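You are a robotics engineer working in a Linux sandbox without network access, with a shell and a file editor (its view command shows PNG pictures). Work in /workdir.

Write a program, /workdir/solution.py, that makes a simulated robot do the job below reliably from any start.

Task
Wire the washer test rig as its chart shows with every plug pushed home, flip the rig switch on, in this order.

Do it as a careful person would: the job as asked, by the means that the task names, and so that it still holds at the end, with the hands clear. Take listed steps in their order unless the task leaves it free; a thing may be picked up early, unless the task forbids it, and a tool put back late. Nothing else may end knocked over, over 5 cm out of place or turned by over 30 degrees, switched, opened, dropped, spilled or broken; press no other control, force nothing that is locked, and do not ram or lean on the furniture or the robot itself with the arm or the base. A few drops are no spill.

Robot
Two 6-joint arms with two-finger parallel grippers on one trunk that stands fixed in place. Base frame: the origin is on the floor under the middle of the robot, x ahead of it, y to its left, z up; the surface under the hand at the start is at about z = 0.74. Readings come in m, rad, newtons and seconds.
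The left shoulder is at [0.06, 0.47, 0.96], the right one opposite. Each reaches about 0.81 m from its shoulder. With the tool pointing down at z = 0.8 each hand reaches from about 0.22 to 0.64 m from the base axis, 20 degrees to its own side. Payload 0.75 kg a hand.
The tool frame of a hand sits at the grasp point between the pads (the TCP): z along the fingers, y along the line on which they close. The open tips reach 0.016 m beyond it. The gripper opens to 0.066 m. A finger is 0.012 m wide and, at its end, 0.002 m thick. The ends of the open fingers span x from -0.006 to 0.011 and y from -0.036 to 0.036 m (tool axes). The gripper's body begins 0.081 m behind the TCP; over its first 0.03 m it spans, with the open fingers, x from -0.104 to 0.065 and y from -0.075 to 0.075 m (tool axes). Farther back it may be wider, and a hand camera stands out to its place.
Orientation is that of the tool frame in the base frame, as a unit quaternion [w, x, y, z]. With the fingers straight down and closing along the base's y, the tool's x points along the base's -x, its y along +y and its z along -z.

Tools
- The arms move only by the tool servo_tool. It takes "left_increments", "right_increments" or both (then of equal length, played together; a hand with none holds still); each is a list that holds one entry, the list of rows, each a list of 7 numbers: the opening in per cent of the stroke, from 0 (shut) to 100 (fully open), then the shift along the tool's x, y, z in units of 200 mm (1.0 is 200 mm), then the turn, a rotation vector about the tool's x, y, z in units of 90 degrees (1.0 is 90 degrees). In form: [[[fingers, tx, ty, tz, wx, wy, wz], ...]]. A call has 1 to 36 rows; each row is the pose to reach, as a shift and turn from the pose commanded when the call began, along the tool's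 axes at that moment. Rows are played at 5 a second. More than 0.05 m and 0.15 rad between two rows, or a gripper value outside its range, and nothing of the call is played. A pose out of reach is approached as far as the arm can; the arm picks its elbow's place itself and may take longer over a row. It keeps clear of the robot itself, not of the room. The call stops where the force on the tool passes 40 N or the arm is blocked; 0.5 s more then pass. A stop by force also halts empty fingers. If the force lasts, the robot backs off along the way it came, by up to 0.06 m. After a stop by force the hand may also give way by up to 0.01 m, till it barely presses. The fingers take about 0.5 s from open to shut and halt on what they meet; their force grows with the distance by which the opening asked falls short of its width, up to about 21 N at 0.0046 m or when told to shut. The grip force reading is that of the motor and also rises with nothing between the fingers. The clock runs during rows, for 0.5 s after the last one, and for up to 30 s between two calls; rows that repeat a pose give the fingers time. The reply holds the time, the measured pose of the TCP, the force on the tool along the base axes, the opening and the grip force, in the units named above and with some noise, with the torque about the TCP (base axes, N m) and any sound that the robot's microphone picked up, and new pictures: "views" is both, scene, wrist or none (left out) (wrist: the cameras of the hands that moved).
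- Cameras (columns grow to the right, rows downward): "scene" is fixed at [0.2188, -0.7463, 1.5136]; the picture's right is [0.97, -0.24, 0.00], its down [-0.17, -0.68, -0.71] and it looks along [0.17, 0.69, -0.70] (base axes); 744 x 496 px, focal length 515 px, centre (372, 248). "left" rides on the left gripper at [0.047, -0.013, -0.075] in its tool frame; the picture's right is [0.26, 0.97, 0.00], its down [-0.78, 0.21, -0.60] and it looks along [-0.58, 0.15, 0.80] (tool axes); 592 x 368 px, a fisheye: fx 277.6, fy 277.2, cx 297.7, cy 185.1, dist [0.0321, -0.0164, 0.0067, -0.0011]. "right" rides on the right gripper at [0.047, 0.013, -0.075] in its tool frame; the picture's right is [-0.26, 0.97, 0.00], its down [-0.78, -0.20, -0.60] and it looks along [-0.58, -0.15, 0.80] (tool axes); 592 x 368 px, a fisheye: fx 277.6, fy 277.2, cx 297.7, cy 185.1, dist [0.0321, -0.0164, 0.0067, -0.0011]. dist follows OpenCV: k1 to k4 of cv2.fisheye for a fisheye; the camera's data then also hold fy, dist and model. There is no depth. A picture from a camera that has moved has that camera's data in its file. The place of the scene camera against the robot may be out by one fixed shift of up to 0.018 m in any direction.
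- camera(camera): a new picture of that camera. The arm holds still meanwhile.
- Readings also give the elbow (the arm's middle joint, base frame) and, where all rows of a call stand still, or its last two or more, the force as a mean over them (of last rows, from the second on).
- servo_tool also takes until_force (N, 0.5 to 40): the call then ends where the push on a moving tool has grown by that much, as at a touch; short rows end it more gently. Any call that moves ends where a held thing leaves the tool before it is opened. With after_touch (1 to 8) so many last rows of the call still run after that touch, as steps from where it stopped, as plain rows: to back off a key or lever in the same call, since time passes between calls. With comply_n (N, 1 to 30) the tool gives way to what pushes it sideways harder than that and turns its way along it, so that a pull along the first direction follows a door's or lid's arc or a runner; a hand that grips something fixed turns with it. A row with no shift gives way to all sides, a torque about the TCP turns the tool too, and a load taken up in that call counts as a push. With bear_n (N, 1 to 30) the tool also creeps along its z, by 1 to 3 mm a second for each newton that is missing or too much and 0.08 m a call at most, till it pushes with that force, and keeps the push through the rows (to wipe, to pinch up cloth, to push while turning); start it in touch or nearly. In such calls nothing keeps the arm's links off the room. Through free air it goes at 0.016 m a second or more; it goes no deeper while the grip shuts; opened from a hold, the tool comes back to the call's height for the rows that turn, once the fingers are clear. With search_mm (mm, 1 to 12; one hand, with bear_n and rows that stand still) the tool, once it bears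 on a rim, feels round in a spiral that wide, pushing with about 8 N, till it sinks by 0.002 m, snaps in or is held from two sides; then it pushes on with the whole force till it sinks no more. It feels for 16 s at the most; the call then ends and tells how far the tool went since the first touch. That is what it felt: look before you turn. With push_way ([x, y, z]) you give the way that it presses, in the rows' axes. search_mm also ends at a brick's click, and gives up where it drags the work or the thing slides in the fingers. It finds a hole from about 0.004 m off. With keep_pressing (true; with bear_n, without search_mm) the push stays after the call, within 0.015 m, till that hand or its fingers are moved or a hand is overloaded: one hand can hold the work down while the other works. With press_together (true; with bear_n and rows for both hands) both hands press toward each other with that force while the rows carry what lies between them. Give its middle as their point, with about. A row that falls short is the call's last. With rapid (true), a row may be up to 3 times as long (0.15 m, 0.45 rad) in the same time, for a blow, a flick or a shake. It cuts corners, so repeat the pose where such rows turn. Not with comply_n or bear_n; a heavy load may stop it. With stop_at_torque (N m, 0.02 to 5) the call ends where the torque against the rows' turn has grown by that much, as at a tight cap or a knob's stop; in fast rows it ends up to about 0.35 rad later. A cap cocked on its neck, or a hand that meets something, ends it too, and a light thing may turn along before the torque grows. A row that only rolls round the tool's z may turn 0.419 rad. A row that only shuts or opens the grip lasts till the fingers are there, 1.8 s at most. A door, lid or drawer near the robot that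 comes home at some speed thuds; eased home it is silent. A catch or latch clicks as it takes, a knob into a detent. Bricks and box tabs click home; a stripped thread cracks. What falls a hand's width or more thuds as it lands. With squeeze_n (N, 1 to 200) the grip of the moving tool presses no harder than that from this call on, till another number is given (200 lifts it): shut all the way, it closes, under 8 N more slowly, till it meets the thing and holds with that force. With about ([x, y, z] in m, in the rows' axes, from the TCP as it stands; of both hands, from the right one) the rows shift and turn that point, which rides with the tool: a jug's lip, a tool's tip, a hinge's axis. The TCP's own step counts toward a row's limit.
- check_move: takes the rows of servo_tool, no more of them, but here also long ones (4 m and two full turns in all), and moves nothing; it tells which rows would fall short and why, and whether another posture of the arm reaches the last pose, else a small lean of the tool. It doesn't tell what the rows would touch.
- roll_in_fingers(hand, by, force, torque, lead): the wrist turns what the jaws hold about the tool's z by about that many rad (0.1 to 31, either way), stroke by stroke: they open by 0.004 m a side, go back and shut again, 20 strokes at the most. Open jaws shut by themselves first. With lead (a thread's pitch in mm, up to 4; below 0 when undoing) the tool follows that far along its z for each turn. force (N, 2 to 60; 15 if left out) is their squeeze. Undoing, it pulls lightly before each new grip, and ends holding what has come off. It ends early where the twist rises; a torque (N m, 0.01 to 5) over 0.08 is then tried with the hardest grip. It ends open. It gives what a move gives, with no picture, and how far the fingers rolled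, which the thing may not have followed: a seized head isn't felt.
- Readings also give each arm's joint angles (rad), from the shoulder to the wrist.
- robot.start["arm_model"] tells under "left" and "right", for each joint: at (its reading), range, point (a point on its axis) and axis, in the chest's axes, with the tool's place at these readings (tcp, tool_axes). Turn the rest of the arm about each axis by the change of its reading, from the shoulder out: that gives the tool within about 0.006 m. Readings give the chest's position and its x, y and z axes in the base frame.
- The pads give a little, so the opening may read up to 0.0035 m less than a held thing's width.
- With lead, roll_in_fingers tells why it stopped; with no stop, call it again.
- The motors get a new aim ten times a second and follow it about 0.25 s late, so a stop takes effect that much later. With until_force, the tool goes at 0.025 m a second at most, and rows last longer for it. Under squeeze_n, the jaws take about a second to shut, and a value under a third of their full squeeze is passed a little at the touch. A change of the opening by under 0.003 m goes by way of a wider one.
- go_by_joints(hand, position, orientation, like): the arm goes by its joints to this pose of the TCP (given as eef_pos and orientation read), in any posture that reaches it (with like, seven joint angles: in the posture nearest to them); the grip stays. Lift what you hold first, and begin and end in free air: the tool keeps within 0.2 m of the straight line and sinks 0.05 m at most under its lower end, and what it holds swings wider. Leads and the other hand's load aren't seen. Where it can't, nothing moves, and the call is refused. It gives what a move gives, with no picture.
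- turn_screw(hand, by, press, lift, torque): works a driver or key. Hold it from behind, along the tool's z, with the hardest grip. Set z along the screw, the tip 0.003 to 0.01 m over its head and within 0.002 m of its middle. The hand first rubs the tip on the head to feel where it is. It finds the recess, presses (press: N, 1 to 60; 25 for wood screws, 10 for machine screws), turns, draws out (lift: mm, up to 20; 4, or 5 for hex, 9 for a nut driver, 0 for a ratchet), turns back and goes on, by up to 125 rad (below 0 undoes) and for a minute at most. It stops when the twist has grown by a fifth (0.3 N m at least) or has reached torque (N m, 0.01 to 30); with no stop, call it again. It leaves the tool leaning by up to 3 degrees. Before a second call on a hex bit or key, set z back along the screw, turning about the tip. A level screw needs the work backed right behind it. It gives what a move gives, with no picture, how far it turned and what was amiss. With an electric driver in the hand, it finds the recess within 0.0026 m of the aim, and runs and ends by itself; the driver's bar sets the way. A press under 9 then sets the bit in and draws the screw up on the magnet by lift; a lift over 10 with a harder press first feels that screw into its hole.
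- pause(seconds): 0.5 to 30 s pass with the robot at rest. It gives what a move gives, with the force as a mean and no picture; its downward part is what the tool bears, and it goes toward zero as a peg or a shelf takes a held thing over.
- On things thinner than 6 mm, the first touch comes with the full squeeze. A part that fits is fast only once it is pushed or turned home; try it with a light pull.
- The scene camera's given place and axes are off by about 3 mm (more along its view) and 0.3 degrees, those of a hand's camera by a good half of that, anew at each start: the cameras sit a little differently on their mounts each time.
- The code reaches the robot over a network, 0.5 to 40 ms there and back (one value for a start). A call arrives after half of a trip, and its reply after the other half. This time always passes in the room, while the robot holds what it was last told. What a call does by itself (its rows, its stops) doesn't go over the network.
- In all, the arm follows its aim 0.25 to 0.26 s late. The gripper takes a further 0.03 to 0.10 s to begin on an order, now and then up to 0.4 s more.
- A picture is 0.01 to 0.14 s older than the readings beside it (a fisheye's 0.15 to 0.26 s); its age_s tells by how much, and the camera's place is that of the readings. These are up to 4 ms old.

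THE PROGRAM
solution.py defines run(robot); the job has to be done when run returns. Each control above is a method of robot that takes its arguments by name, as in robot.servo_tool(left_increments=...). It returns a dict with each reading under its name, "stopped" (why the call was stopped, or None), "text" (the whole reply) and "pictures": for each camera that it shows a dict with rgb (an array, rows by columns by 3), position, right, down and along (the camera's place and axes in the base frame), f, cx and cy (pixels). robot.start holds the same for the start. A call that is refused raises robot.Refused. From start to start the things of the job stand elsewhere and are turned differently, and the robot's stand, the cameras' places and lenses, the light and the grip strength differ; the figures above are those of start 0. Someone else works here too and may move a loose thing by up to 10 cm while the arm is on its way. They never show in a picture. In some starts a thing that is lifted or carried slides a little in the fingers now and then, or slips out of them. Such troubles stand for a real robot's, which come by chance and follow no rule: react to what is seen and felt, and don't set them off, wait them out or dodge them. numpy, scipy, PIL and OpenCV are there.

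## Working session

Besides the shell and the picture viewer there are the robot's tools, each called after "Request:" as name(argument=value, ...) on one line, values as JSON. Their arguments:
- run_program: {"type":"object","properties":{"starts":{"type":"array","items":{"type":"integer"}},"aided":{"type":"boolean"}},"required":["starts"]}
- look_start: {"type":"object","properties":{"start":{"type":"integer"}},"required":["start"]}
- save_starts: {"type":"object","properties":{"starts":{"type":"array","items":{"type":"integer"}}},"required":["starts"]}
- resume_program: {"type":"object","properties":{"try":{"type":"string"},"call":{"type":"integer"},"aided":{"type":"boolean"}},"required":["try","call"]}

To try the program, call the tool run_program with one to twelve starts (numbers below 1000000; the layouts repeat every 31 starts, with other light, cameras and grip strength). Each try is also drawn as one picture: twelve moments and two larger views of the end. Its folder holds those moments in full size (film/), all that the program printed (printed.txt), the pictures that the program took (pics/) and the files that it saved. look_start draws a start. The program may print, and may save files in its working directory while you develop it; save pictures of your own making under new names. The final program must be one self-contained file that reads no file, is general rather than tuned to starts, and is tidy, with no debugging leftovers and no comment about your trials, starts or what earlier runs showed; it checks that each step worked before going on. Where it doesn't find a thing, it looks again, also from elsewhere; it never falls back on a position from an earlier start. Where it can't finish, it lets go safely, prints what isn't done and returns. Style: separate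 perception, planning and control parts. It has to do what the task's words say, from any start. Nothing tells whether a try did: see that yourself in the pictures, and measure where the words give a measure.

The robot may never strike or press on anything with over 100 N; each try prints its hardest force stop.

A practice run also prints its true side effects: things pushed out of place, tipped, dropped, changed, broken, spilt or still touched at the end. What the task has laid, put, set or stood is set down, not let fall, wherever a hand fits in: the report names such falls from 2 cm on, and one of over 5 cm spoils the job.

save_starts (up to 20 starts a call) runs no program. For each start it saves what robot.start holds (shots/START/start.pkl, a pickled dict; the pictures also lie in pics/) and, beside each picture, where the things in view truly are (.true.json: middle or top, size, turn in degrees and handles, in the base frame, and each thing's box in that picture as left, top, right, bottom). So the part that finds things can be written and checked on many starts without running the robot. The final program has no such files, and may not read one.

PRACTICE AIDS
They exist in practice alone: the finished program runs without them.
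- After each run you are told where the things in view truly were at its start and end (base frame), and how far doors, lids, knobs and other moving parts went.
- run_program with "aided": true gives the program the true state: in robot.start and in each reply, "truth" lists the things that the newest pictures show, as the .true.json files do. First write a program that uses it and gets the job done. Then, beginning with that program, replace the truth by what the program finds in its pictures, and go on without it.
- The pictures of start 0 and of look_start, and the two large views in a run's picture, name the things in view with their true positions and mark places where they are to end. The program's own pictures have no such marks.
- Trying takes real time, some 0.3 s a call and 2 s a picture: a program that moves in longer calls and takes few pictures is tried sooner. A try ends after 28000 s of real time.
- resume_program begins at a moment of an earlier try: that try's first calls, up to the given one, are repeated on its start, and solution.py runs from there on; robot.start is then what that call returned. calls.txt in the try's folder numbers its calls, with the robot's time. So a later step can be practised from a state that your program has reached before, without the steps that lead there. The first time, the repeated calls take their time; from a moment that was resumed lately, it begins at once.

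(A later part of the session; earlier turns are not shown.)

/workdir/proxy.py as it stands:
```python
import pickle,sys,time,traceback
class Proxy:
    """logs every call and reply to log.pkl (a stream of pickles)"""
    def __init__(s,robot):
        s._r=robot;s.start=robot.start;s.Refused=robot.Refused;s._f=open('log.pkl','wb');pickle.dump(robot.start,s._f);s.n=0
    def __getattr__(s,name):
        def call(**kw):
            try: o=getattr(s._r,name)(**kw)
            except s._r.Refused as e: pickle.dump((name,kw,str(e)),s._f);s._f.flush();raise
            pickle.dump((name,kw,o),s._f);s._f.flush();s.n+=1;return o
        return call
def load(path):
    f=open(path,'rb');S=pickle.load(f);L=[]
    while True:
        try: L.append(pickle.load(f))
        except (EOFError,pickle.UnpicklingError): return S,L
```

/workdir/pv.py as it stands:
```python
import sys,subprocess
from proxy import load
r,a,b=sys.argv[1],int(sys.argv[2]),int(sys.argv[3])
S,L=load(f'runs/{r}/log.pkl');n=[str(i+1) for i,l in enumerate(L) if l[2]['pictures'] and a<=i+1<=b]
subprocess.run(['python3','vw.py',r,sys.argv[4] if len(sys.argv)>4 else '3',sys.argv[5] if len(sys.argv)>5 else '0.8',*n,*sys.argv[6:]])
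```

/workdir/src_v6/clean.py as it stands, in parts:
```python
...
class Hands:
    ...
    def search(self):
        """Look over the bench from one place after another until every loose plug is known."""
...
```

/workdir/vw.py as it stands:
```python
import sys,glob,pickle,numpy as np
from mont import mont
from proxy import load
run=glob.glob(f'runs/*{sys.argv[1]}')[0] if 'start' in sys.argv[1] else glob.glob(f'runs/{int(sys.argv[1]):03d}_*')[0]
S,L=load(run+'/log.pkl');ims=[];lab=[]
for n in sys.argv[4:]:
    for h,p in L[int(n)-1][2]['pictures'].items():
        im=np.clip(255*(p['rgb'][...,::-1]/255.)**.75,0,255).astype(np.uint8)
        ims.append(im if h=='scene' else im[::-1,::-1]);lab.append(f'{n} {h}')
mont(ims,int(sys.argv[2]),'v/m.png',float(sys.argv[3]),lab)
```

View /workdir/v/m.png

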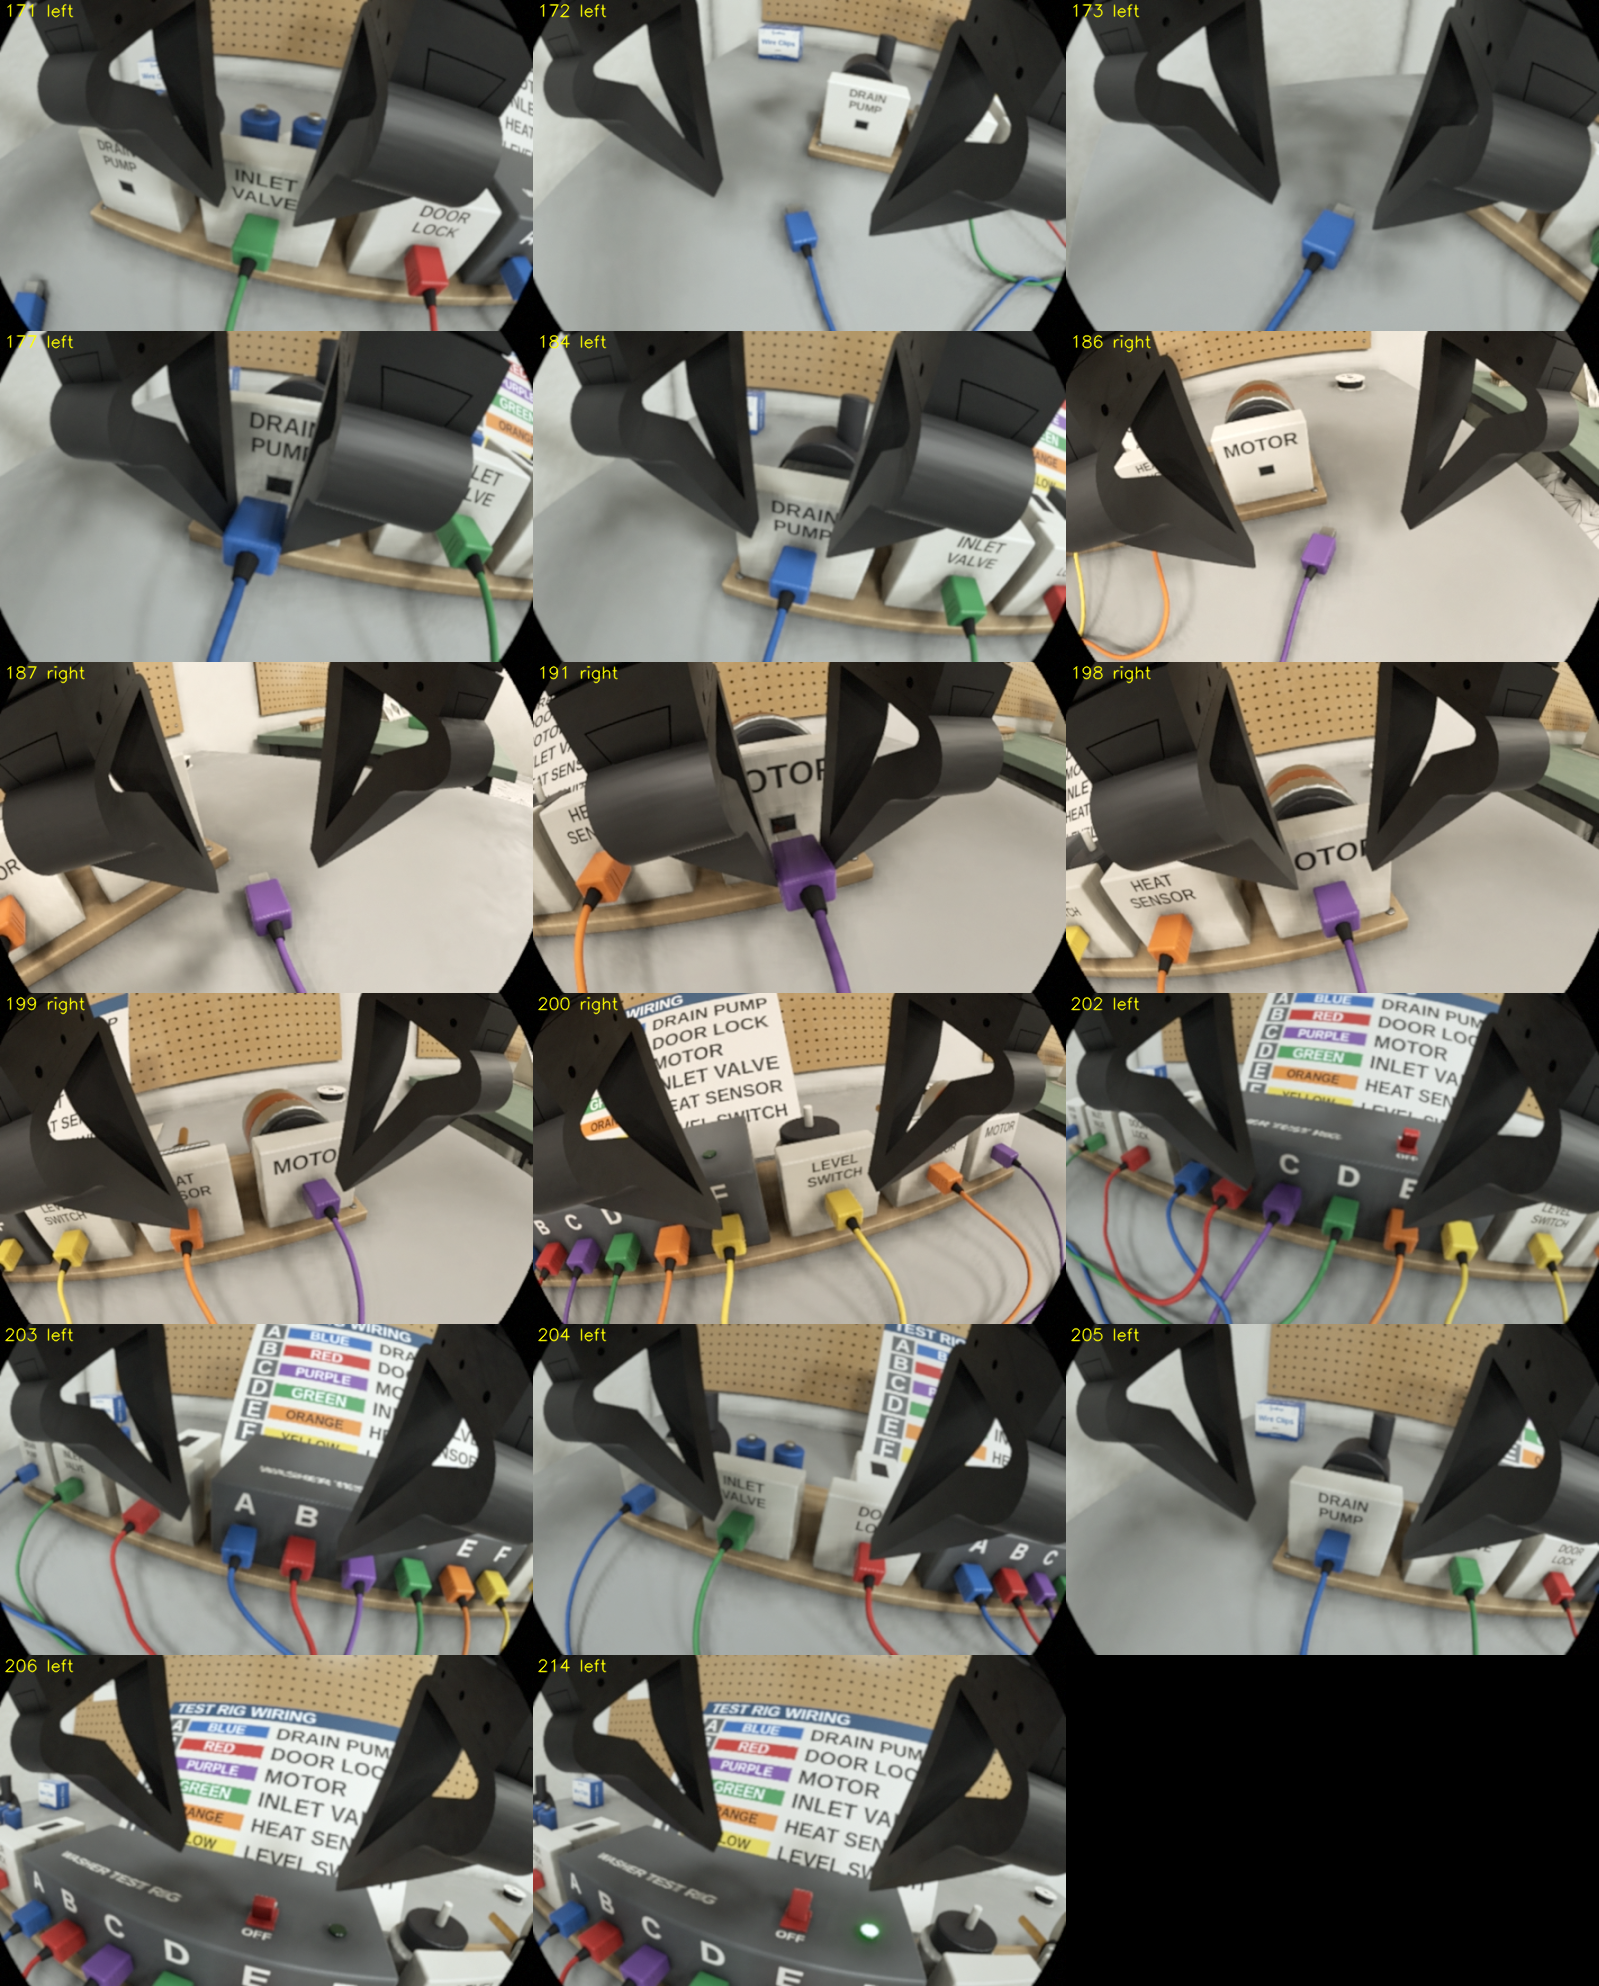

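```bash
cd /workdir; python3 - <<'E'
import glob,re,numpy as np
for key in ('inspect','seated'):
    R=[]
    for d in glob.glob('runs/02[067]_*')+glob.glob('runs/037_*'):
        for l in open(d+'/log.txt'):
            m=re.search(key+r' (\D+) (\d\.\d+) \[(.*)\]',l)
            if m and float(m[2])>.6: R.append((d[5:],l[:4],m[1],float(m[2]),[float(x) for x in m[3].split()]))
    a=np.array([r[4] for r in R]);print(key,len(a),a.mean(0).round(1),a.std(0).round(1))
    for r in sorted(R,key=lambda r:-abs(r[4][5]))[:7]: print('  yaw',r)
    for r in sorted(R,key=lambda r:-abs(r[4][4]))[:4]: print('  pitch',r)
E
sed -n '/wire YELLOW F/,/seated F/p' runs/037_start135/log.txt | cut -c1-170; python3 pv.py 037_start135 22 37 3 0.9
```

```text
inspect 559 [-0.3 -0.3  0.  -2.3  1.9  0.5] [ 0.8  0.4  0.6 13.4 12.9 11.6]
  yaw ('037_start181', ' 203', 'A', 0.892, [-1.7, -2.3, 0.1, -16.8, -13.3, 88.3])
  yaw ('020_start101', ' 218', 'A', 0.865, [-2.8, -1.4, 1.7, 19.4, 35.1, 67.7])
  yaw ('020_start101', ' 217', 'DRAIN PUMP', 0.973, [-0.5, -1.3, -0.5, -0.4, 8.7, 64.9])
  yaw ('027_start147', ' 213', 'F', 0.884, [0.2, -1.4, -0.4, -19.6, -18.6, 43.2])
  yaw ('027_start150', ' 299', 'C', 0.887, [-1.6, 0.6, 0.6, 9.4, 21.3, -43.0])
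  yaw ('027_start150', ' 330', 'C', 0.966, [-2.1, 0.6, 0.9, -13.6, 22.9, -42.9])
  yaw ('026_start126', ' 200', 'A', 0.981, [-1.5, 0.3, 0.5, -1.8, -10.8, -42.1])
  pitch ('020_start101', ' 219', 'C', 0.766, [-2.0, -0.7, 0.7, -31.6, -43.8, -12.5])
  pitch ('027_start157', ' 208', 'DRAIN PUMP', 0.981, [0.8, 0.1, -0.1, -19.5, 38.6, -0.2])
  pitch ('026_start121', ' 219', 'MOTOR', 0.964, [1.5, -0.4, -0.4, -12.0, 36.1, 15.7])
  pitch ('026_start126', ' 202', 'DRAIN PUMP', 0.948, [0.9, -0.2, -0.2, -3.4, 35.6, -3.4])
seated 528 [-0.1 -0.3 -0.2 -0.6  3.3  0.6] [ 0.8  0.3  0.6 11.9 12.9  9.4]
  yaw ('026_start128', ' 185', 'MOTOR', 0.904, [1.3, 0.0, -1.4, -13.6, 0.4, -32.0])
  yaw ('026_start127', '  28', 'C', 0.9, [-0.7, 0.5, 0.1, 13.0, -5.0, -30.6])
  yaw ('020_start101', ' 186', 'DRAIN PUMP', 0.903, [-0.8, -0.9, -0.6, 14.2, -2.3, 29.8])
  yaw ('026_start128', ' 143', 'F', 0.925, [-0.2, 0.3, -0.1, 5.8, -29.0, -28.9])
  yaw ('037_start129', ' 189', 'DRAIN PUMP', 0.941, [0.0, -0.3, -0.6, 7.6, 20.6, 27.0])
  yaw ('020_start106', ' 162', 'DRAIN PUMP', 0.933, [-0.6, -0.5, 0.0, -3.6, 39.5, 24.6])
  yaw ('026_start143', ' 145', 'INLET VALVE', 0.955, [-0.2, -0.9, -0.6, 0.4, 4.6, 24.1])
  pitch ('037_start141', '  92', 'DRAIN PUMP', 0.894, [0.5, -0.4, -0.3, -13.2, 42.9, -5.0])
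  pitch ('026_start128', '  69', 'DRAIN PUMP', 0.946, [-0.1, 0.2, 0.3, 1.1, 42.7, -2.9])
  pitch ('026_start126', ' 181', 'DRAIN PUMP', 0.909, [0.7, -0.2, -0.5, -3.5, 40.1, 2.1])
  pitch ('020_start106', ' 162', 'DRAIN PUMP', 0.933, [-0.6, -0.5, 0.0, -3.6, 39.5, 24.6])
  14   46   71 wire YELLOW F [-147.4 -112.3    8. ] 2.8
  15   50   77   seen [-147.5 -112.2    8. ] 2.8 fit 0.968 up 1.000 marks 16
  15   50   77   plan right 0.050 25 0 0 [ -14. -110.   46.]
  16   53   82   seen [-148.  -111.9    8.5] 3.4 fit 0.918 up 1.000 marks 8
  16   53   82   liked [ 2.7 19.8]
  19   58   85   stroke [-152.9 -112.2   19.6] [-151.9 -102.2   19.6] [ 0.2  0.8 -0.7] [-3.7 -8.   1.8]
  20   59   89   seen [-148.1 -111.8    8.5] 3.0 fit 0.919 up 1.000 marks 10
  20   59   89   liked [-20.    0.4]
  23   64   92   stroke [-152.3 -112.1   18.1] [-142.3 -112.4   18.1] [-1.4 -0.6 -0.3] [-4.2 -5.6  4.3]
  24   65   97   seen [-148.3 -111.8    8.7] 3.2 fit 0.932 up 1.000 marks 9
  24   65   97   liked [-20.    0.4]
  27   70  102   stroke [-139.6 -120.4   17.3] [-157.8 -103.9   17.3] [3.6 1.1 0.7] [-2.  -7.5  5.6]
  28   71  107   seen [-149.1 -112.1    8.2] 3.6 fit 0.970 up 1.000 marks 9
  28   71  107   liked [-20.    0.5]
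  29   73  109 STOPPED stopped in row 4 (right hand): the held thing left the tool; the commanded pose is now the measured one
  31   76  112   stroke [-152.6 -109.4   15.8] [-150.1 -122.1   15.8] [0.9 1.4 1.9] [ 3.4  7.1 -5. ]
  32   77  118   seen [-149.2 -109.5    8.5] 4.8 fit 0.919 up 1.000 marks 9
  32   77  118   room [ 1. 19.]
  33   78  118    near [-0.6  0.5  0.7]
  34   80  120   down [-0.4 -1.6 -2.1] [-5.2 -5.3  4. ]
  35   81  121   shut 18.9
  36   82  125   on top 0.924
  39   86  129   pinch ORANGE 0.000 [ 0.4  0.2 -0.6]
  41   88  131    near [ 0.3  0.8 -1.4]
  42   89  133   down [ 0.4 -0.7  1.2] [-4.  -6.5  2.7]
  43   90  134   shut 18.8
  43   90  135   drawn out
  45   95  148   held 0.808 [  0.6   0.2   0.9   3.2  -9.  -15.9] marks 5
  46   96  150    near [-0.3  0.4  0.4]
  47   98  153    feed [5.6 0.9 0. ] [-13.5  -9.5   5.1]
  48   99  155    push [8.  0.6 0.3] [-17.6  -8.6   6.8] True False
  49  100  157    push [10.9  0.4  0.2] [-18.1  -9.4   5.8] True True
  52  104  166   seated F 0.918 [-1.3  0.3  0.5  6.4 -1.1 -9.7]
```

View /workdir/v/m.png

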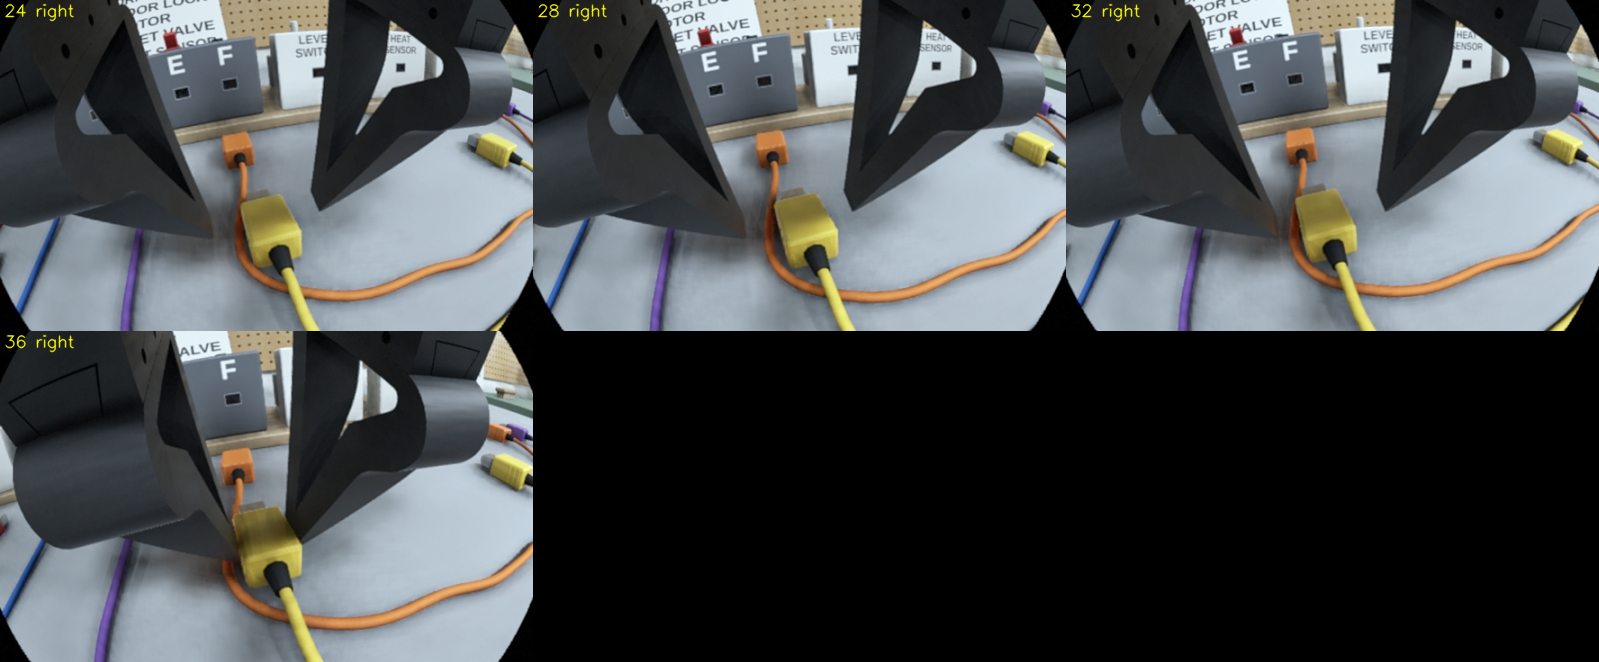

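```bash
cd /workdir; ls; cat build.sh; wc -l src/*; cat src/p0_head*
```

```text
D6.pkl
__pycache__
allv.sh
an10.py
an11.py
an12.py
an13.py
an14.py
an15.py
an16.py
an17.py
an18.py
an19.py
an20.py
an21.py
an22.py
an23.py
an24.py
an25.py
an26.py
an27.py
an28.py
an29.py
an30.py
an31.py
an32.py
an33.py
an34.py
an35.py
an36.py
an37.py
an38.py
an39.py
an40.py
an41.py
an42.py
an43.py
an44.py
an5.py
an6.py
an7.py
an8.py
an9.py
build.sh
ch1.py
ch2.py
crops.jpg
dbg.py
devtools.py
e1.py
ed.py
ends.py
exp_base.py
fing.py
fitfont.py
geo.py
glob0.py
hang.pkl
inject.py
inject2.py
kin0.py
loc0.py
log.txt
ml.py
ml6.py
mont.py
nosweep.txt
ortho0.py
ortho1.py
pics
poses6.pkl
proxy.py
pv.py
rebuild.py
replay.py
res.py
rig0.pkl
rigs0.pkl
runs
seen.pkl
sfm.py
shots
solution.py
src
src_v1
src_v2
src_v3
src_v4
src_v5
src_v6
start0
summ.py
sw1.py
sw2.py
t1.py
t2.py
t3.py
t4.py
t5.py
t6.py
t7.py
t8.py
v
views6.pkl
vw.py
cd /workdir; cat src/p[0-9]*_*.py > src/wire.py; python3 -c "import ast;ast.parse(open('src/wire.py').read())"
grep -v '#dbg$' src/wire.py > src/clean.py; python3 -c "import ast;ast.parse(open('src/clean.py').read())"
      0 src/__pycache__
   2005 src/clean.py
     53 src/font.py
    162 src/p0_head.py
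     56 src/p1_font.py
    390 src/p2_rig.py
    294 src/p3_plug.py
    173 src/p4_chart.py
    362 src/p5_plan.py
    153 src/p6_arm.py
    452 src/p7_job.py
   2042 src/wire.py
   6142 total
"""Wire the washer test rig as its chart shows, then flip its switch on.

The hand cameras find the rig by its lettering, and the same sightings calibrate the arms.
Poses are 4x4 matrices.  Unless said otherwise they are in the rig's frame: the origin is on the
bench under the middle of the rig's front, x points into the rig, y to the left and z up.
A plug's frame sits in the middle of its body, with x toward its nose and y across its width.
"""
import copy
import itertools
from dataclasses import dataclass
from functools import cached_property, lru_cache

import cv2
import numpy as np
from numpy.linalg import inv, norm
from PIL import Image, ImageDraw
from scipy.spatial.transform import Rotation
import sys; sys.path.insert(0, '/workdir')  #dbg
from devtools import log, snap, Proxy  #dbg

# ======================================================================================
# Shapes of the things (m)
# ======================================================================================
BENCH_Z = 0.74
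SOCKET_Z = 0.046
FRONT_Z = (0.016, 0.086)
CONTROLLER_HALF = 0.135
CONTROLLER_SOCKETS = {letter: 0.110 - 0.044 * i for i, letter in enumerate("ABCDEF")}
PLATE_SOCKETS = (0.395, 0.295, 0.195, -0.195, -0.295, -0.395)
PLATE_HALF = 0.040
BOARD_FRONT = -0.012
PART_NAMES = ("DOOR LOCK", "DRAIN PUMP", "HEAT SENSOR", "INLET VALVE", "LEVEL SWITCH", "MOTOR")
HUES = {"RED": 1.5, "ORANGE": 27, "YELLOW": 55, "GREEN": 130, "BLUE": 220, "PURPLE": 278}
WOOD_HUE = 33
LEAD_LENGTHS = {"RED": 0.25, "ORANGE": 0.40, "YELLOW": 0.25, "GREEN": 0.41, "BLUE": 0.60, "PURPLE": 0.60}

PLUG_HALF = np.array([0.014, 0.010, 0.008])
PLUG_ROUNDING = 0.0023
NOSE_LENGTH = 0.012
BOOT_RADIUS = 0.004
TAIL_LENGTH = 0.026
NOSE_TIP = np.array([PLUG_HALF[0] + NOSE_LENGTH, 0, 0])

FULL_OPENING = 0.066
FINGERTIP = np.array([0.005, 0, 0.016])
FINGERTIP_HALF = 0.005
FINGER_CORNERS = np.array([[0.0101, side * FULL_OPENING / 2, 0.0147] for side in (-1, 1)])
CORNERS = np.array(list(itertools.product((-1, 1), repeat=3)))


class Trouble(Exception):
    """A step did not work."""


# ======================================================================================
# Geometry
# ======================================================================================
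def pose(position=(0, 0, 0), turn=(0, 0, 0)):
    """A pose from a position and a rotation vector or matrix."""
    result = np.eye(4)
    result[:3, 3] = position
    result[:3, :3] = turn if np.ndim(turn) == 2 else Rotation.from_rotvec(turn).as_matrix()
    return result


def apply(frame, points):
    return np.asarray(points) @ frame[:3, :3].T + frame[:3, 3]


def twist(frame):
    """Shift and rotation vector of a pose; the inverse of step()."""
    return np.r_[frame[:3, 3], Rotation.from_matrix(frame[:3, :3]).as_rotvec()]


def step(motion):
    return pose(motion[:3], motion[3:])


def unit(vectors):
    return vectors / (norm(vectors, axis=-1, keepdims=True) + 1e-12)


def axes_pose(position, axes):
    """A pose from its origin and its three, slightly rounded, axes."""
    return pose(position, Rotation.from_matrix(np.transpose(axes)).as_matrix())


def hand_pose(position, tilt, yaw=0.0):
    """The tool with its fingers down, leaning `tilt` degrees toward the heading `yaw`."""
    lean = Rotation.from_euler("ZY", [yaw, -tilt], degrees=True).as_matrix()
    return pose(position, lean @ np.diag([-1.0, 1.0, -1.0]))


def heading(frame):
    """Direction of a frame's x axis on the bench, in degrees."""
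    return np.degrees(np.arctan2(frame[1, 0], frame[0, 0]))


def level(frame):
    """A frame turned upright, with its place and heading kept."""
    return pose(frame[:3, 3], [0, 0, np.radians(heading(frame))])


def turn_rates(points, axes, about):
    """Twists (6 x n) of the frame `about`, in its own axes, for unit turns round the given lines."""
    own = about[:3, :3]
    return np.c_[np.cross(axes, about[:3, 3] - points) @ own, axes @ own].T


class Chain:
    """Forward and inverse kinematics of one arm, in the base frame."""

    def __init__(self, start, hand):
        model = start["arm_model"][hand]
        chest = axes_pose(start["chest position"], start["chest axes"])
        self.used = [i for i, axis in enumerate(model["axis"]) if norm(axis) > 0.5]
        self.axes = unit(np.array(model["axis"])[self.used]) @ chest[:3, :3].T
        self.points = apply(chest, np.array(model["point"])[self.used])
        self.rest = np.array(model["at"])[self.used]
        self.low, self.high = np.array(model["range"])[self.used].T
        self.rest_tool = chest @ axes_pose(model["tcp"], model["tool_axes"])

    def lines(self, joints):
        """The tool's pose, and a point and the direction of each joint's axis."""
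        turns = Rotation.from_rotvec(self.axes * (joints - self.rest)[:, None]).as_matrix()
        moved, points, axes = np.eye(4), [], []
        for point, axis, turn in zip(self.points, self.axes, turns):
            points.append(apply(moved, point))
            axes.append(moved[:3, :3] @ axis)
            moved = moved @ pose(point - turn @ point, turn)
        return moved @ self.rest_tool, np.array(points), np.array(axes)

    def tool(self, joints):
        return self.lines(joints)[0]

    def solve(self, goal, guess):
        """Joint angles near `guess` that put the tool at `goal`, or None."""
        joints = np.array(guess, float)
        for _ in range(40):
            tool, points, axes = self.lines(joints)
            error = twist(inv(tool) @ goal)
            if norm(error) < 1e-5:
                return joints
            change = np.linalg.lstsq(turn_rates(points, axes, tool), error, rcond=1e-3)[0]
            joints += change * min(1, 0.3 / np.abs(change).max())
        return None

    def room(self, joints):
        """How far each joint is from the ends of its range."""
        return np.minimum(joints - self.low, self.high - joints)

    def reach(self, goal):
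        """Joint angles for `goal` with the elbow up and the wrist bent downward, or None."""
        away = goal[:3, 3] - 0.2 * goal[:3, 2] - self.points[0]
        joints = self.solve(goal, [-np.arctan2(away[1], away[0]), 0.7, 1.3, 0, 1, -np.arctan2(away[1], away[0])])
        if joints is None:
            return None
        if joints[4] < 0:
            joints = joints * [1, 1, 1, 1, -1, 1] + [0, 0, 0, np.pi, 0, np.pi]
        return (joints + np.pi) % (2 * np.pi) - np.pi

wc: src/__pycache__: Is a directory
```

```bash
cd /workdir; cat src/p2_rig*
```

```text
# ======================================================================================
# Perception: pictures, and the rig's front in them
# ======================================================================================
class View:
    """One picture of a hand's fisheye camera; `pose` is set once the rig is known."""

    def __init__(self, picture):
        self.rgb = picture["rgb"]
        self.grey = cv2.cvtColor(self.rgb, cv2.COLOR_RGB2GRAY).astype(np.float32)
        self.focal = np.array([picture["f"], picture["fy"]])
        self.centre = np.array([picture["cx"], picture["cy"]])
        self.distortion = picture["dist"]
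        self.read = axes_pose(picture["position"], [picture[k] for k in ("right", "down", "along")])
        self.pose = None
        self.white = None

    def _stretch(self, angle):
        return 1 + sum(k * angle ** (2 * i + 2) for i, k in enumerate(self.distortion))

    def pixels(self, points):
        """Pixels of points given in the camera's own frame."""
        radius = np.hypot(points[..., 0], points[..., 1]) + 1e-12
        angle = np.arctan2(radius, points[..., 2])
        return points[..., :2] * (angle * self._stretch(angle) / radius)[..., None] * self.focal + self.centre

    def project(self, points):
        return self.pixels(apply(inv(self.pose), points))

    def rays(self, pixels):
        """Unit directions, in the rig's frame, that the pixels look along."""
        offset = (np.asarray(pixels) - self.centre) / self.focal
        angle = radius = norm(offset, axis=-1, keepdims=True)
        for _ in range(5):
            angle = radius / self._stretch(angle)
        return np.concatenate([unit(offset) * np.sin(angle), np.cos(angle)], -1) @ self.pose[:3, :3].T

    def pixel_rates(self, points):
        """Pixels of camera-frame points, and how they move (n x 2 x 6) as the camera does."""
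        here = self.pixels(points)
        moved = [self.pixels(apply(step(-1e-6 * motion), points)) for motion in np.eye(6)]
        return here, (np.stack(moved, -1) - here[..., None]) / 1e-6

    def shows(self, pixels, margin=1):
        size = np.array(self.grey.shape[::-1])
        in_frame = ((pixels > margin) & (pixels < size - 1 - margin)).all(-1)
        return in_frame & (norm(pixels - self.centre, axis=-1) < size[0] / 2 - margin)

    @cached_property
    def masks(self):
        """For each lead's colour: 1 where the picture has it, else 0."""
        balanced = cv2.GaussianBlur(self.rgb / self.white, (0, 0), 0.6).astype(np.float32)
        hue, saturation, value = cv2.split(cv2.cvtColor(balanced, cv2.COLOR_RGB2HSV))
        gaps = {colour: np.abs((hue - middle + 180) % 360 - 180) for colour, middle in HUES.items()}
        least = np.minimum(np.min(list(gaps.values()), 0), 25)
        wood = (np.abs(hue - WOOD_HUE) < 4) & (saturation < 0.52)
        vivid = (saturation > 0.38) & (saturation * value > 9) & ~wood
        return {colour: (vivid & (gap <= least)).astype(np.float32) for colour, gap in gaps.items()}

    def other_colours(self, colour):
        return np.max([mask for other, mask in self.masks.items() if other != colour], 0)


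def sample(image, pixels):
    """An image's values at a grid or a list of pixels."""
    grid = pixels.reshape(-1, pixels.shape[-2], 2).astype(np.float32)
    return cv2.remap(image, grid, None, cv2.INTER_CUBIC).reshape(pixels.shape[:-1] + image.shape[2:])


def silhouette(view, points):
    """The pixels that a convex solid with these corners covers."""
    sheet = np.zeros(view.grey.shape, np.uint8)
    return cv2.fillConvexPoly(sheet, cv2.convexHull(np.int32(16 * view.project(points))), 1, shift=4) > 0


def find_mount(views, tool):
    """The tool's pose in its camera's frame, from pictures of the open fingers and the tool's read pose.

    The fingers stay dark while the bench moves behind them, so the brightest of all shows their tips.
    """
    view, mount = views[-1], inv(views[-1].read) @ tool
    grey = np.max([view.grey for view in views], 0)
    window = np.stack(np.meshgrid(*[np.arange(-16, 16, 0.2)] * 2), -1)
    corners, found = apply(mount, FINGER_CORNERS), []
    for corner, side in zip(corners, np.sign(FINGER_CORNERS[:, 1])):
        expected, beyond = view.pixels(np.array([corner, corner + mount[:3, :3] @ [0.001, -0.0006 * side, 0.001]]))
        seen = sample(grey, expected + window)
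        _, patches = cv2.connectedComponents(np.uint8(seen < np.mean(np.percentile(seen, [5, 60]))))
        dark = window[patches == 1 + np.bincount(patches.ravel(), minlength=2)[1:].argmax()]
        found.append(expected + dark[(dark @ (beyond - expected)).argmax()])
    shift = np.zeros(3)
    for _ in range(3):
        pixels, rates = view.pixel_rates(corners + shift)
        shift -= np.linalg.lstsq(rates[..., :3].reshape(4, 3), (found - pixels).ravel(), rcond=None)[0]
    plausible = norm(shift) < 0.008 and np.abs(found - pixels).max() < 1.2
    log("mount", shift @ mount[:3, :3] * 1000, np.abs(found - pixels).max())  #dbg
    return pose(shift * plausible) @ mount


ART_SCALE = 10000
ART_BORDER = 100
DARK_PAINT, LIGHT_PAINT, INK = 0.25, 0.8, 0.1


@dataclass
class Mark:
    """A patch of the rig's front: its middle, its half size and a drawing with a border round it."""
    at: np.ndarray
    half: np.ndarray
    art: np.ndarray


def make_mark(y, z, art, margin):
    half = (np.array(art.shape[::-1]) / 2 - ART_BORDER) / ART_SCALE + margin
    return Mark(np.array([0, y, z]), half, art.astype(np.float32))


def socket_mark(y, paint):
    art = np.pad(np.full((94, 134), INK), 5, constant_values=0.42)
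    return make_mark(y, SOCKET_Z, np.pad(art, ART_BORDER, constant_values=paint), 0.0025)


def word_marks(word, y, z, height, ink, paint, pieces):
    art = np.pad(paint + (ink - paint) * lettering(word, height * ART_SCALE), ART_BORDER, constant_values=paint)
    width = art.shape[1] - 2 * ART_BORDER
    cuts = np.linspace(0, width, pieces + 1).astype(int)
    return [make_mark(y + (width - a - b) / 2 / ART_SCALE, z, art[:, a:b + 2 * ART_BORDER], 0.0018)
            for a, b in zip(cuts, cuts[1:])]


def label_marks(name, y, pieces=2):
    """A part's name as it is printed on its plate, in one line or two."""
    words = name.split()
    if len(words) == 1:
        return word_marks(name, y, SOCKET_Z + 0.0262, 0.0116, INK, LIGHT_PAINT, 2 * pieces - 1)
    return [mark for word, above in zip(words, (0.0323, 0.0200))
            for mark in word_marks(word, y, SOCKET_Z + above, 0.0077, INK, LIGHT_PAINT, pieces)]


def plain_marks():
    """What every such rig shows: the sockets and the controller's letters."""
    marks = [socket_mark(y, LIGHT_PAINT) for y in PLATE_SOCKETS]
    for letter, y in CONTROLLER_SOCKETS.items():
        marks.append(socket_mark(y, DARK_PAINT))
        marks += word_marks(letter, y, SOCKET_Z + 0.0262, 0.0156, LIGHT_PAINT, DARK_PAINT, 1)
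    return marks


def peak(scores):
    """Place (to a fraction of a cell) and value of a score map's best, or None if it is on the rim."""
    _, best, _, (x, y) = cv2.minMaxLoc(scores)
    if not (0 < x < scores.shape[1] - 1 and 0 < y < scores.shape[0] - 1):
        return None
    near = scores[y - 1:y + 2, x - 1:x + 2]
    mixed = (near[0, 0] + near[2, 2] - near[0, 2] - near[2, 0]) / 4
    curve = np.array([[near[1] @ [1, -2, 1], mixed], [mixed, near[:, 1] @ [1, -2, 1]]])
    if np.linalg.det(curve) < 1e-7:
        return None
    slope = np.array([near[1, 2] - near[1, 0], near[2, 1] - near[0, 1]]) / 2
    return np.array([x, y]) - np.clip(np.linalg.solve(curve, slope), -1, 1), best


def match_mark(view, mark, radius):
    """Seek a mark within `radius` pixels of where it is expected: (pixel, likeness) or None."""
    probes = view.project(mark.at - [[0, 0, 0], [0, 0.001, 0], [0, 0, 0.001]])
    scale = (probes[1:] - probes[0]).T * 1000
    if not view.shows(probes[0], 4) or np.linalg.svd(scale)[1][1] < 200:
        return None
    cell = 0.8 / norm(scale, axis=0)
    half = np.round(mark.half / cell).astype(int)
    if half.min() < 3:
        return None
    reach = np.minimum(np.ceil(radius * norm(inv(scale), axis=1) / cell), 60).astype(int) + 1
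    across, down = np.meshgrid(*[np.arange(-n, n + 1) * size for n, size in zip(half + reach, cell)])
    seen = sample(view.grey, view.project(mark.at - np.stack([0 * across, across, down], -1)))

    zoom = cell * ART_SCALE
    art = cv2.GaussianBlur(mark.art, (0, 0), sigmaX=0.4 * zoom[0], sigmaY=0.4 * zoom[1])
    corner = (np.array(art.shape[::-1]) - 1) / 2 - (half + 4) * zoom
    art = cv2.warpAffine(art, np.c_[np.diag(zoom), corner], tuple(2 * half + 9),
                         flags=cv2.INTER_LINEAR | cv2.WARP_INVERSE_MAP, borderMode=cv2.BORDER_REPLICATE)
    spread = np.stack(np.meshgrid(np.arange(-4, 5), np.arange(-4, 5)), -1) @ (scale * cell).T
    lens_blur = np.exp(-(spread ** 2).sum(-1) / 0.72)
    art = cv2.filter2D(art, -1, lens_blur / lens_blur.sum())[4:-4, 4:-4]

    found = peak(cv2.matchTemplate(seen, art, cv2.TM_CCOEFF_NORMED))
    return found and (view.project(mark.at - [0, *((found[0] - reach) * cell)]), found[1])


@dataclass
class Matches:
    """Marks found in a picture: their places on the rig, their pixels and the pixels' spread."""
    points: np.ndarray
    pixels: np.ndarray
    spread: np.ndarray

    def only(self, keep):
        return Matches(self.points[keep], self.pixels[keep], self.spread[keep])

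    def misses(self, view):
        return norm(self.pixels - view.project(self.points), axis=1)


def fit_camera(view, expected, doubt, matches):
    """Move view.pose to agree with the matches and with the expected pose; returns the doubt left."""
    for turn in range(8):
        pixels, rates = view.pixel_rates(apply(inv(view.pose), matches.points))
        misses = matches.pixels - pixels
        weight = 1 / (matches.spread ** 2 + (turn > 1) * (misses ** 2).sum(1) / 4)
        known = inv(doubt) + np.einsum("n,nai,naj->ij", weight, rates, rates)
        pull = np.einsum("n,nai,na->i", weight, rates, misses) - inv(doubt) @ twist(inv(expected) @ view.pose)
        view.pose = view.pose @ step(np.linalg.solve(known, pull))
    return inv(known)


def agreeing(view, doubt, matches):
    """The largest set of the matches that one move of the camera explains."""
    pixels, rates = view.pixel_rates(apply(inv(view.pose), matches.points))
    misses = matches.pixels - pixels
    sets = []
    for pair in itertools.combinations_with_replacement(np.argsort(matches.spread)[:10], 2):
        both = rates[list(pair)].reshape(4, 6)
        move = doubt @ both.T @ inv(both @ doubt @ both.T + np.eye(4)) @ misses[list(pair)].ravel()
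        sets.append(norm(misses - rates @ move, axis=1) < 3)
    return matches.only(max(sets, key=lambda keep: (1 / matches.spread[keep]).sum()))


def locate_camera(view, expected, doubt, marks):
    """Set view.pose from the marks, given a guess and its covariance; returns the good matches."""
    view.pose, left = expected, doubt
    points = np.array([mark.at for mark in marks])
    for turn in range(3):
        rates = view.pixel_rates(apply(inv(view.pose), points))[1]
        radii = np.clip(3 * np.sqrt(np.einsum("nai,ij,naj->n", rates, left, rates)), 2, 35)
        found = [match_mark(view, mark, radius) for mark, radius in zip(marks, radii)]
        good = [i for i, match in enumerate(found) if match and match[1] > 0.75]
        matches = Matches(points[good], np.array([found[i][0] for i in good]).reshape(-1, 2),
                          np.array([1.6 - 1.5 * found[i][1] for i in good]))
        if not good:
            view.pose = expected
            break
        if turn == 0:
            matches = agreeing(view, doubt, matches)
            matches.spread *= 3
        left = fit_camera(view, expected, doubt, matches)
    return matches.only(matches.misses(view) < 0.8)


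def fine_detail(log_image):
    return np.tanh(4 * (cv2.GaussianBlur(log_image, (0, 0), 1) - cv2.GaussianBlur(log_image, (0, 0), 4)))


def coarse_drawing(boxes, marks, cell):
    """A face drawn coarsely from its boxes (y from, y to, z from, z to, paint) and its marks.

    Returns the drawing and its upper left corner (y, z).
    """
    right, left, bottom, top = (pick(box[i] for box in boxes) for i, pick in enumerate((min, max, min, max)))
    y, z = np.meshgrid(np.arange(left + cell, right - cell, -cell / 4), np.arange(top + cell, bottom - cell, -cell / 4))
    drawing = np.full(y.shape, 0.35, np.float32)
    for y_from, y_to, z_from, z_to, paint in boxes:
        drawing[(y > y_from) & (y < y_to) & (z > z_from) & (z < z_to)] = paint
    for mark in marks:
        on = (np.abs(y - mark.at[1]) < mark.half[0]) & (np.abs(z - mark.at[2]) < mark.half[1])
        rows = mark.art.shape[0] / 2 - (z[on] - mark.at[2]) * ART_SCALE
        columns = mark.art.shape[1] / 2 - (y[on] - mark.at[1]) * ART_SCALE
        drawing[on] = mark.art[rows.astype(int), columns.astype(int)]
    coarse = cv2.resize(drawing, None, fx=0.25, fy=0.25, interpolation=cv2.INTER_AREA)
    return fine_detail(np.log(coarse)), np.array([left, top]) + cell


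def search_face(view, boxes, marks, planes, cell, slack):
    """Sweep planes of the base frame for a face, which may lie `slack` (y, z) off their origins.

    Sets view.pose, in the face's frame, and returns the matches.
    """
    drawing, corner = coarse_drawing(boxes, marks, cell)
    log_grey = np.log(cv2.GaussianBlur(view.grey, (0, 0), 0.6) + 15)
    y, z = np.meshgrid(*[np.arange(edge + room, edge - cell * size - room, -cell)
                         for edge, room, size in zip(corner, slack, drawing.shape[::-1])])
    wall = np.stack([0 * y, y, z], -1).astype(np.float32)
    guesses = []
    for plane in planes:
        pixels = view.pixels(apply((inv(view.read) @ plane).astype(np.float32), wall))
        seen = fine_detail(sample(log_grey, pixels)) * view.shows(pixels, 6)
        _, score, _, place = cv2.minMaxLoc(cv2.matchTemplate(seen, drawing, cv2.TM_CCORR))
        guesses.append((score, plane @ pose([0, *(slack - np.array(place) * cell)])))
    results = []
    for _, face in sorted(guesses, key=lambda guess: -guess[0])[:8]:
        matches = locate_camera(view, inv(face) @ view.read, np.diag([0.012] * 3 + [0.04] * 3) ** 2, marks)
        results.append((matches, view.pose))
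    matches, view.pose = max(results, key=lambda result: len(result[0].points))
    return matches


def search_rig(view, marks):
    """Seek the rig's front anywhere before the robot."""
    boxes = [(-CONTROLLER_HALF, CONTROLLER_HALF, *FRONT_Z, DARK_PAINT)]
    boxes += [(y - PLATE_HALF, y + PLATE_HALF, *FRONT_Z, LIGHT_PAINT) for y in PLATE_SOCKETS]
    planes = [pose([x, 0, BENCH_Z], [0, 0, yaw])
              for x in np.arange(0.42, 0.66, 0.015) for yaw in np.radians(np.arange(-20, 21, 2))]
    return search_face(view, boxes, marks, planes, 0.002, (0.3, 0.02))


def best_name(view, marks_of, radius, least):
    """The part's name whose marks clearly suit the picture best, or None."""
    scores = {}
    for name in PART_NAMES:
        found = [match_mark(view, mark, radius) for mark in marks_of(name)]
        scores[name] = min(match[1] if match else 0 for match in found)
    best, second = sorted(scores, key=scores.get, reverse=True)[:2]
    return best if scores[best] > max(least, scores[second] + 0.1) else None


def read_label(view, y):
    """The name on the plate at `y`, or None if this picture doesn't tell."""
    return best_name(view, lambda name: label_marks(name, y, pieces=1), 1.5, 0.85)


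class Calibration:
    """Where the rig stands and how each arm's readings are off, fitted to all sightings of the rig.

    The unknowns: the rig's x, y, z and yaw, and for each arm six joint offsets and the twist of
    its camera on the mount.
    """
    ARM_SPREAD = [0.02, 0.01, 0.01, 0.08, 0.08, 0.08] + [0.002] * 3 + [0.004] * 3
    PICTURE_DOUBT = np.diag([0.0003] * 3 + [0.0012] * 3) ** 2
    MEMORY = 60

    def __init__(self, chains):
        self.chains = chains
        self.slots = {hand: 4 + 12 * i + np.arange(12) for i, hand in enumerate(chains)}
        self.spread = np.array([0.3, 0.3, 0.003, 0.3] + self.ARM_SPREAD * len(chains))
        self.prior = np.r_[0.5, 0, BENCH_Z, np.zeros(len(self.spread) - 3)]
        self.values = self.prior.copy()
        self.doubt = np.diag(self.spread ** 2)
        self.sightings = []

    @property
    def rig(self):
        """The rig's pose in the base frame."""
        return pose(self.values[:3], [0, 0, self.values[3]])

    def offsets(self, hand):
        return self.values[self.slots[hand][:6]]

    def tool(self, hand, joints):
        """Where the tool truly is at these joint readings."""
        return inv(self.rig) @ self.chains[hand].tool(joints + self.offsets(hand))

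    def camera(self, hand, joints, read):
        """Where a camera that is read to be at `read` truly is, and how that changes (6 x n) with the unknowns."""
        chain, slot = self.chains[hand], self.slots[hand]
        tool, points, axes = chain.lines(joints + self.offsets(hand))
        camera = tool @ inv(chain.tool(joints)) @ read @ step(self.values[slot[6:]])
        rates = np.zeros((6, len(self.values)))
        rates[:3, :3] = -camera[:3, :3].T
        rates[:, 3:4] = -turn_rates(self.values[None, :3], np.eye(3)[2:], camera)
        rates[:, slot] = np.c_[turn_rates(points, axes, camera), np.eye(6)]
        return inv(self.rig) @ camera, rates

    def expect(self, hand, joints, view):
        """The camera's likely pose and its covariance."""
        camera, rates = self.camera(hand, joints, view.read)
        return camera, rates @ self.doubt @ rates.T + 4 * self.PICTURE_DOUBT

    def add(self, hand, joints, view, matches):
        """Take in a picture whose pose was fitted to these matches."""
        pixels, rates = view.pixel_rates(apply(inv(view.pose), matches.points))
        rates = rates.reshape(-1, 6)
        weight = inv(np.diag(np.repeat(matches.spread, 2) ** 2) + rates @ self.PICTURE_DOUBT @ rates.T)
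        pull = rates.T @ weight @ (matches.pixels - pixels).ravel()
        self.sightings.append((hand, joints, view.read, view.pose, rates.T @ weight @ rates, pull))
        self.sightings = self.sightings[-self.MEMORY:]
        self._refit()

    def _refit(self):
        for _ in range(10):
            known = np.diag(self.spread ** -2)
            total = (self.prior - self.values) / self.spread ** 2
            for hand, joints, read, fitted, strength, pull in self.sightings:
                camera, rates = self.camera(hand, joints, read)
                known += rates.T @ strength @ rates
                total += rates.T @ (pull - strength @ twist(inv(fitted) @ camera))
            self.doubt = inv(known)
            change = self.doubt @ total
            self.values += change
            if np.abs(change).max() < 0.002:
                break
```

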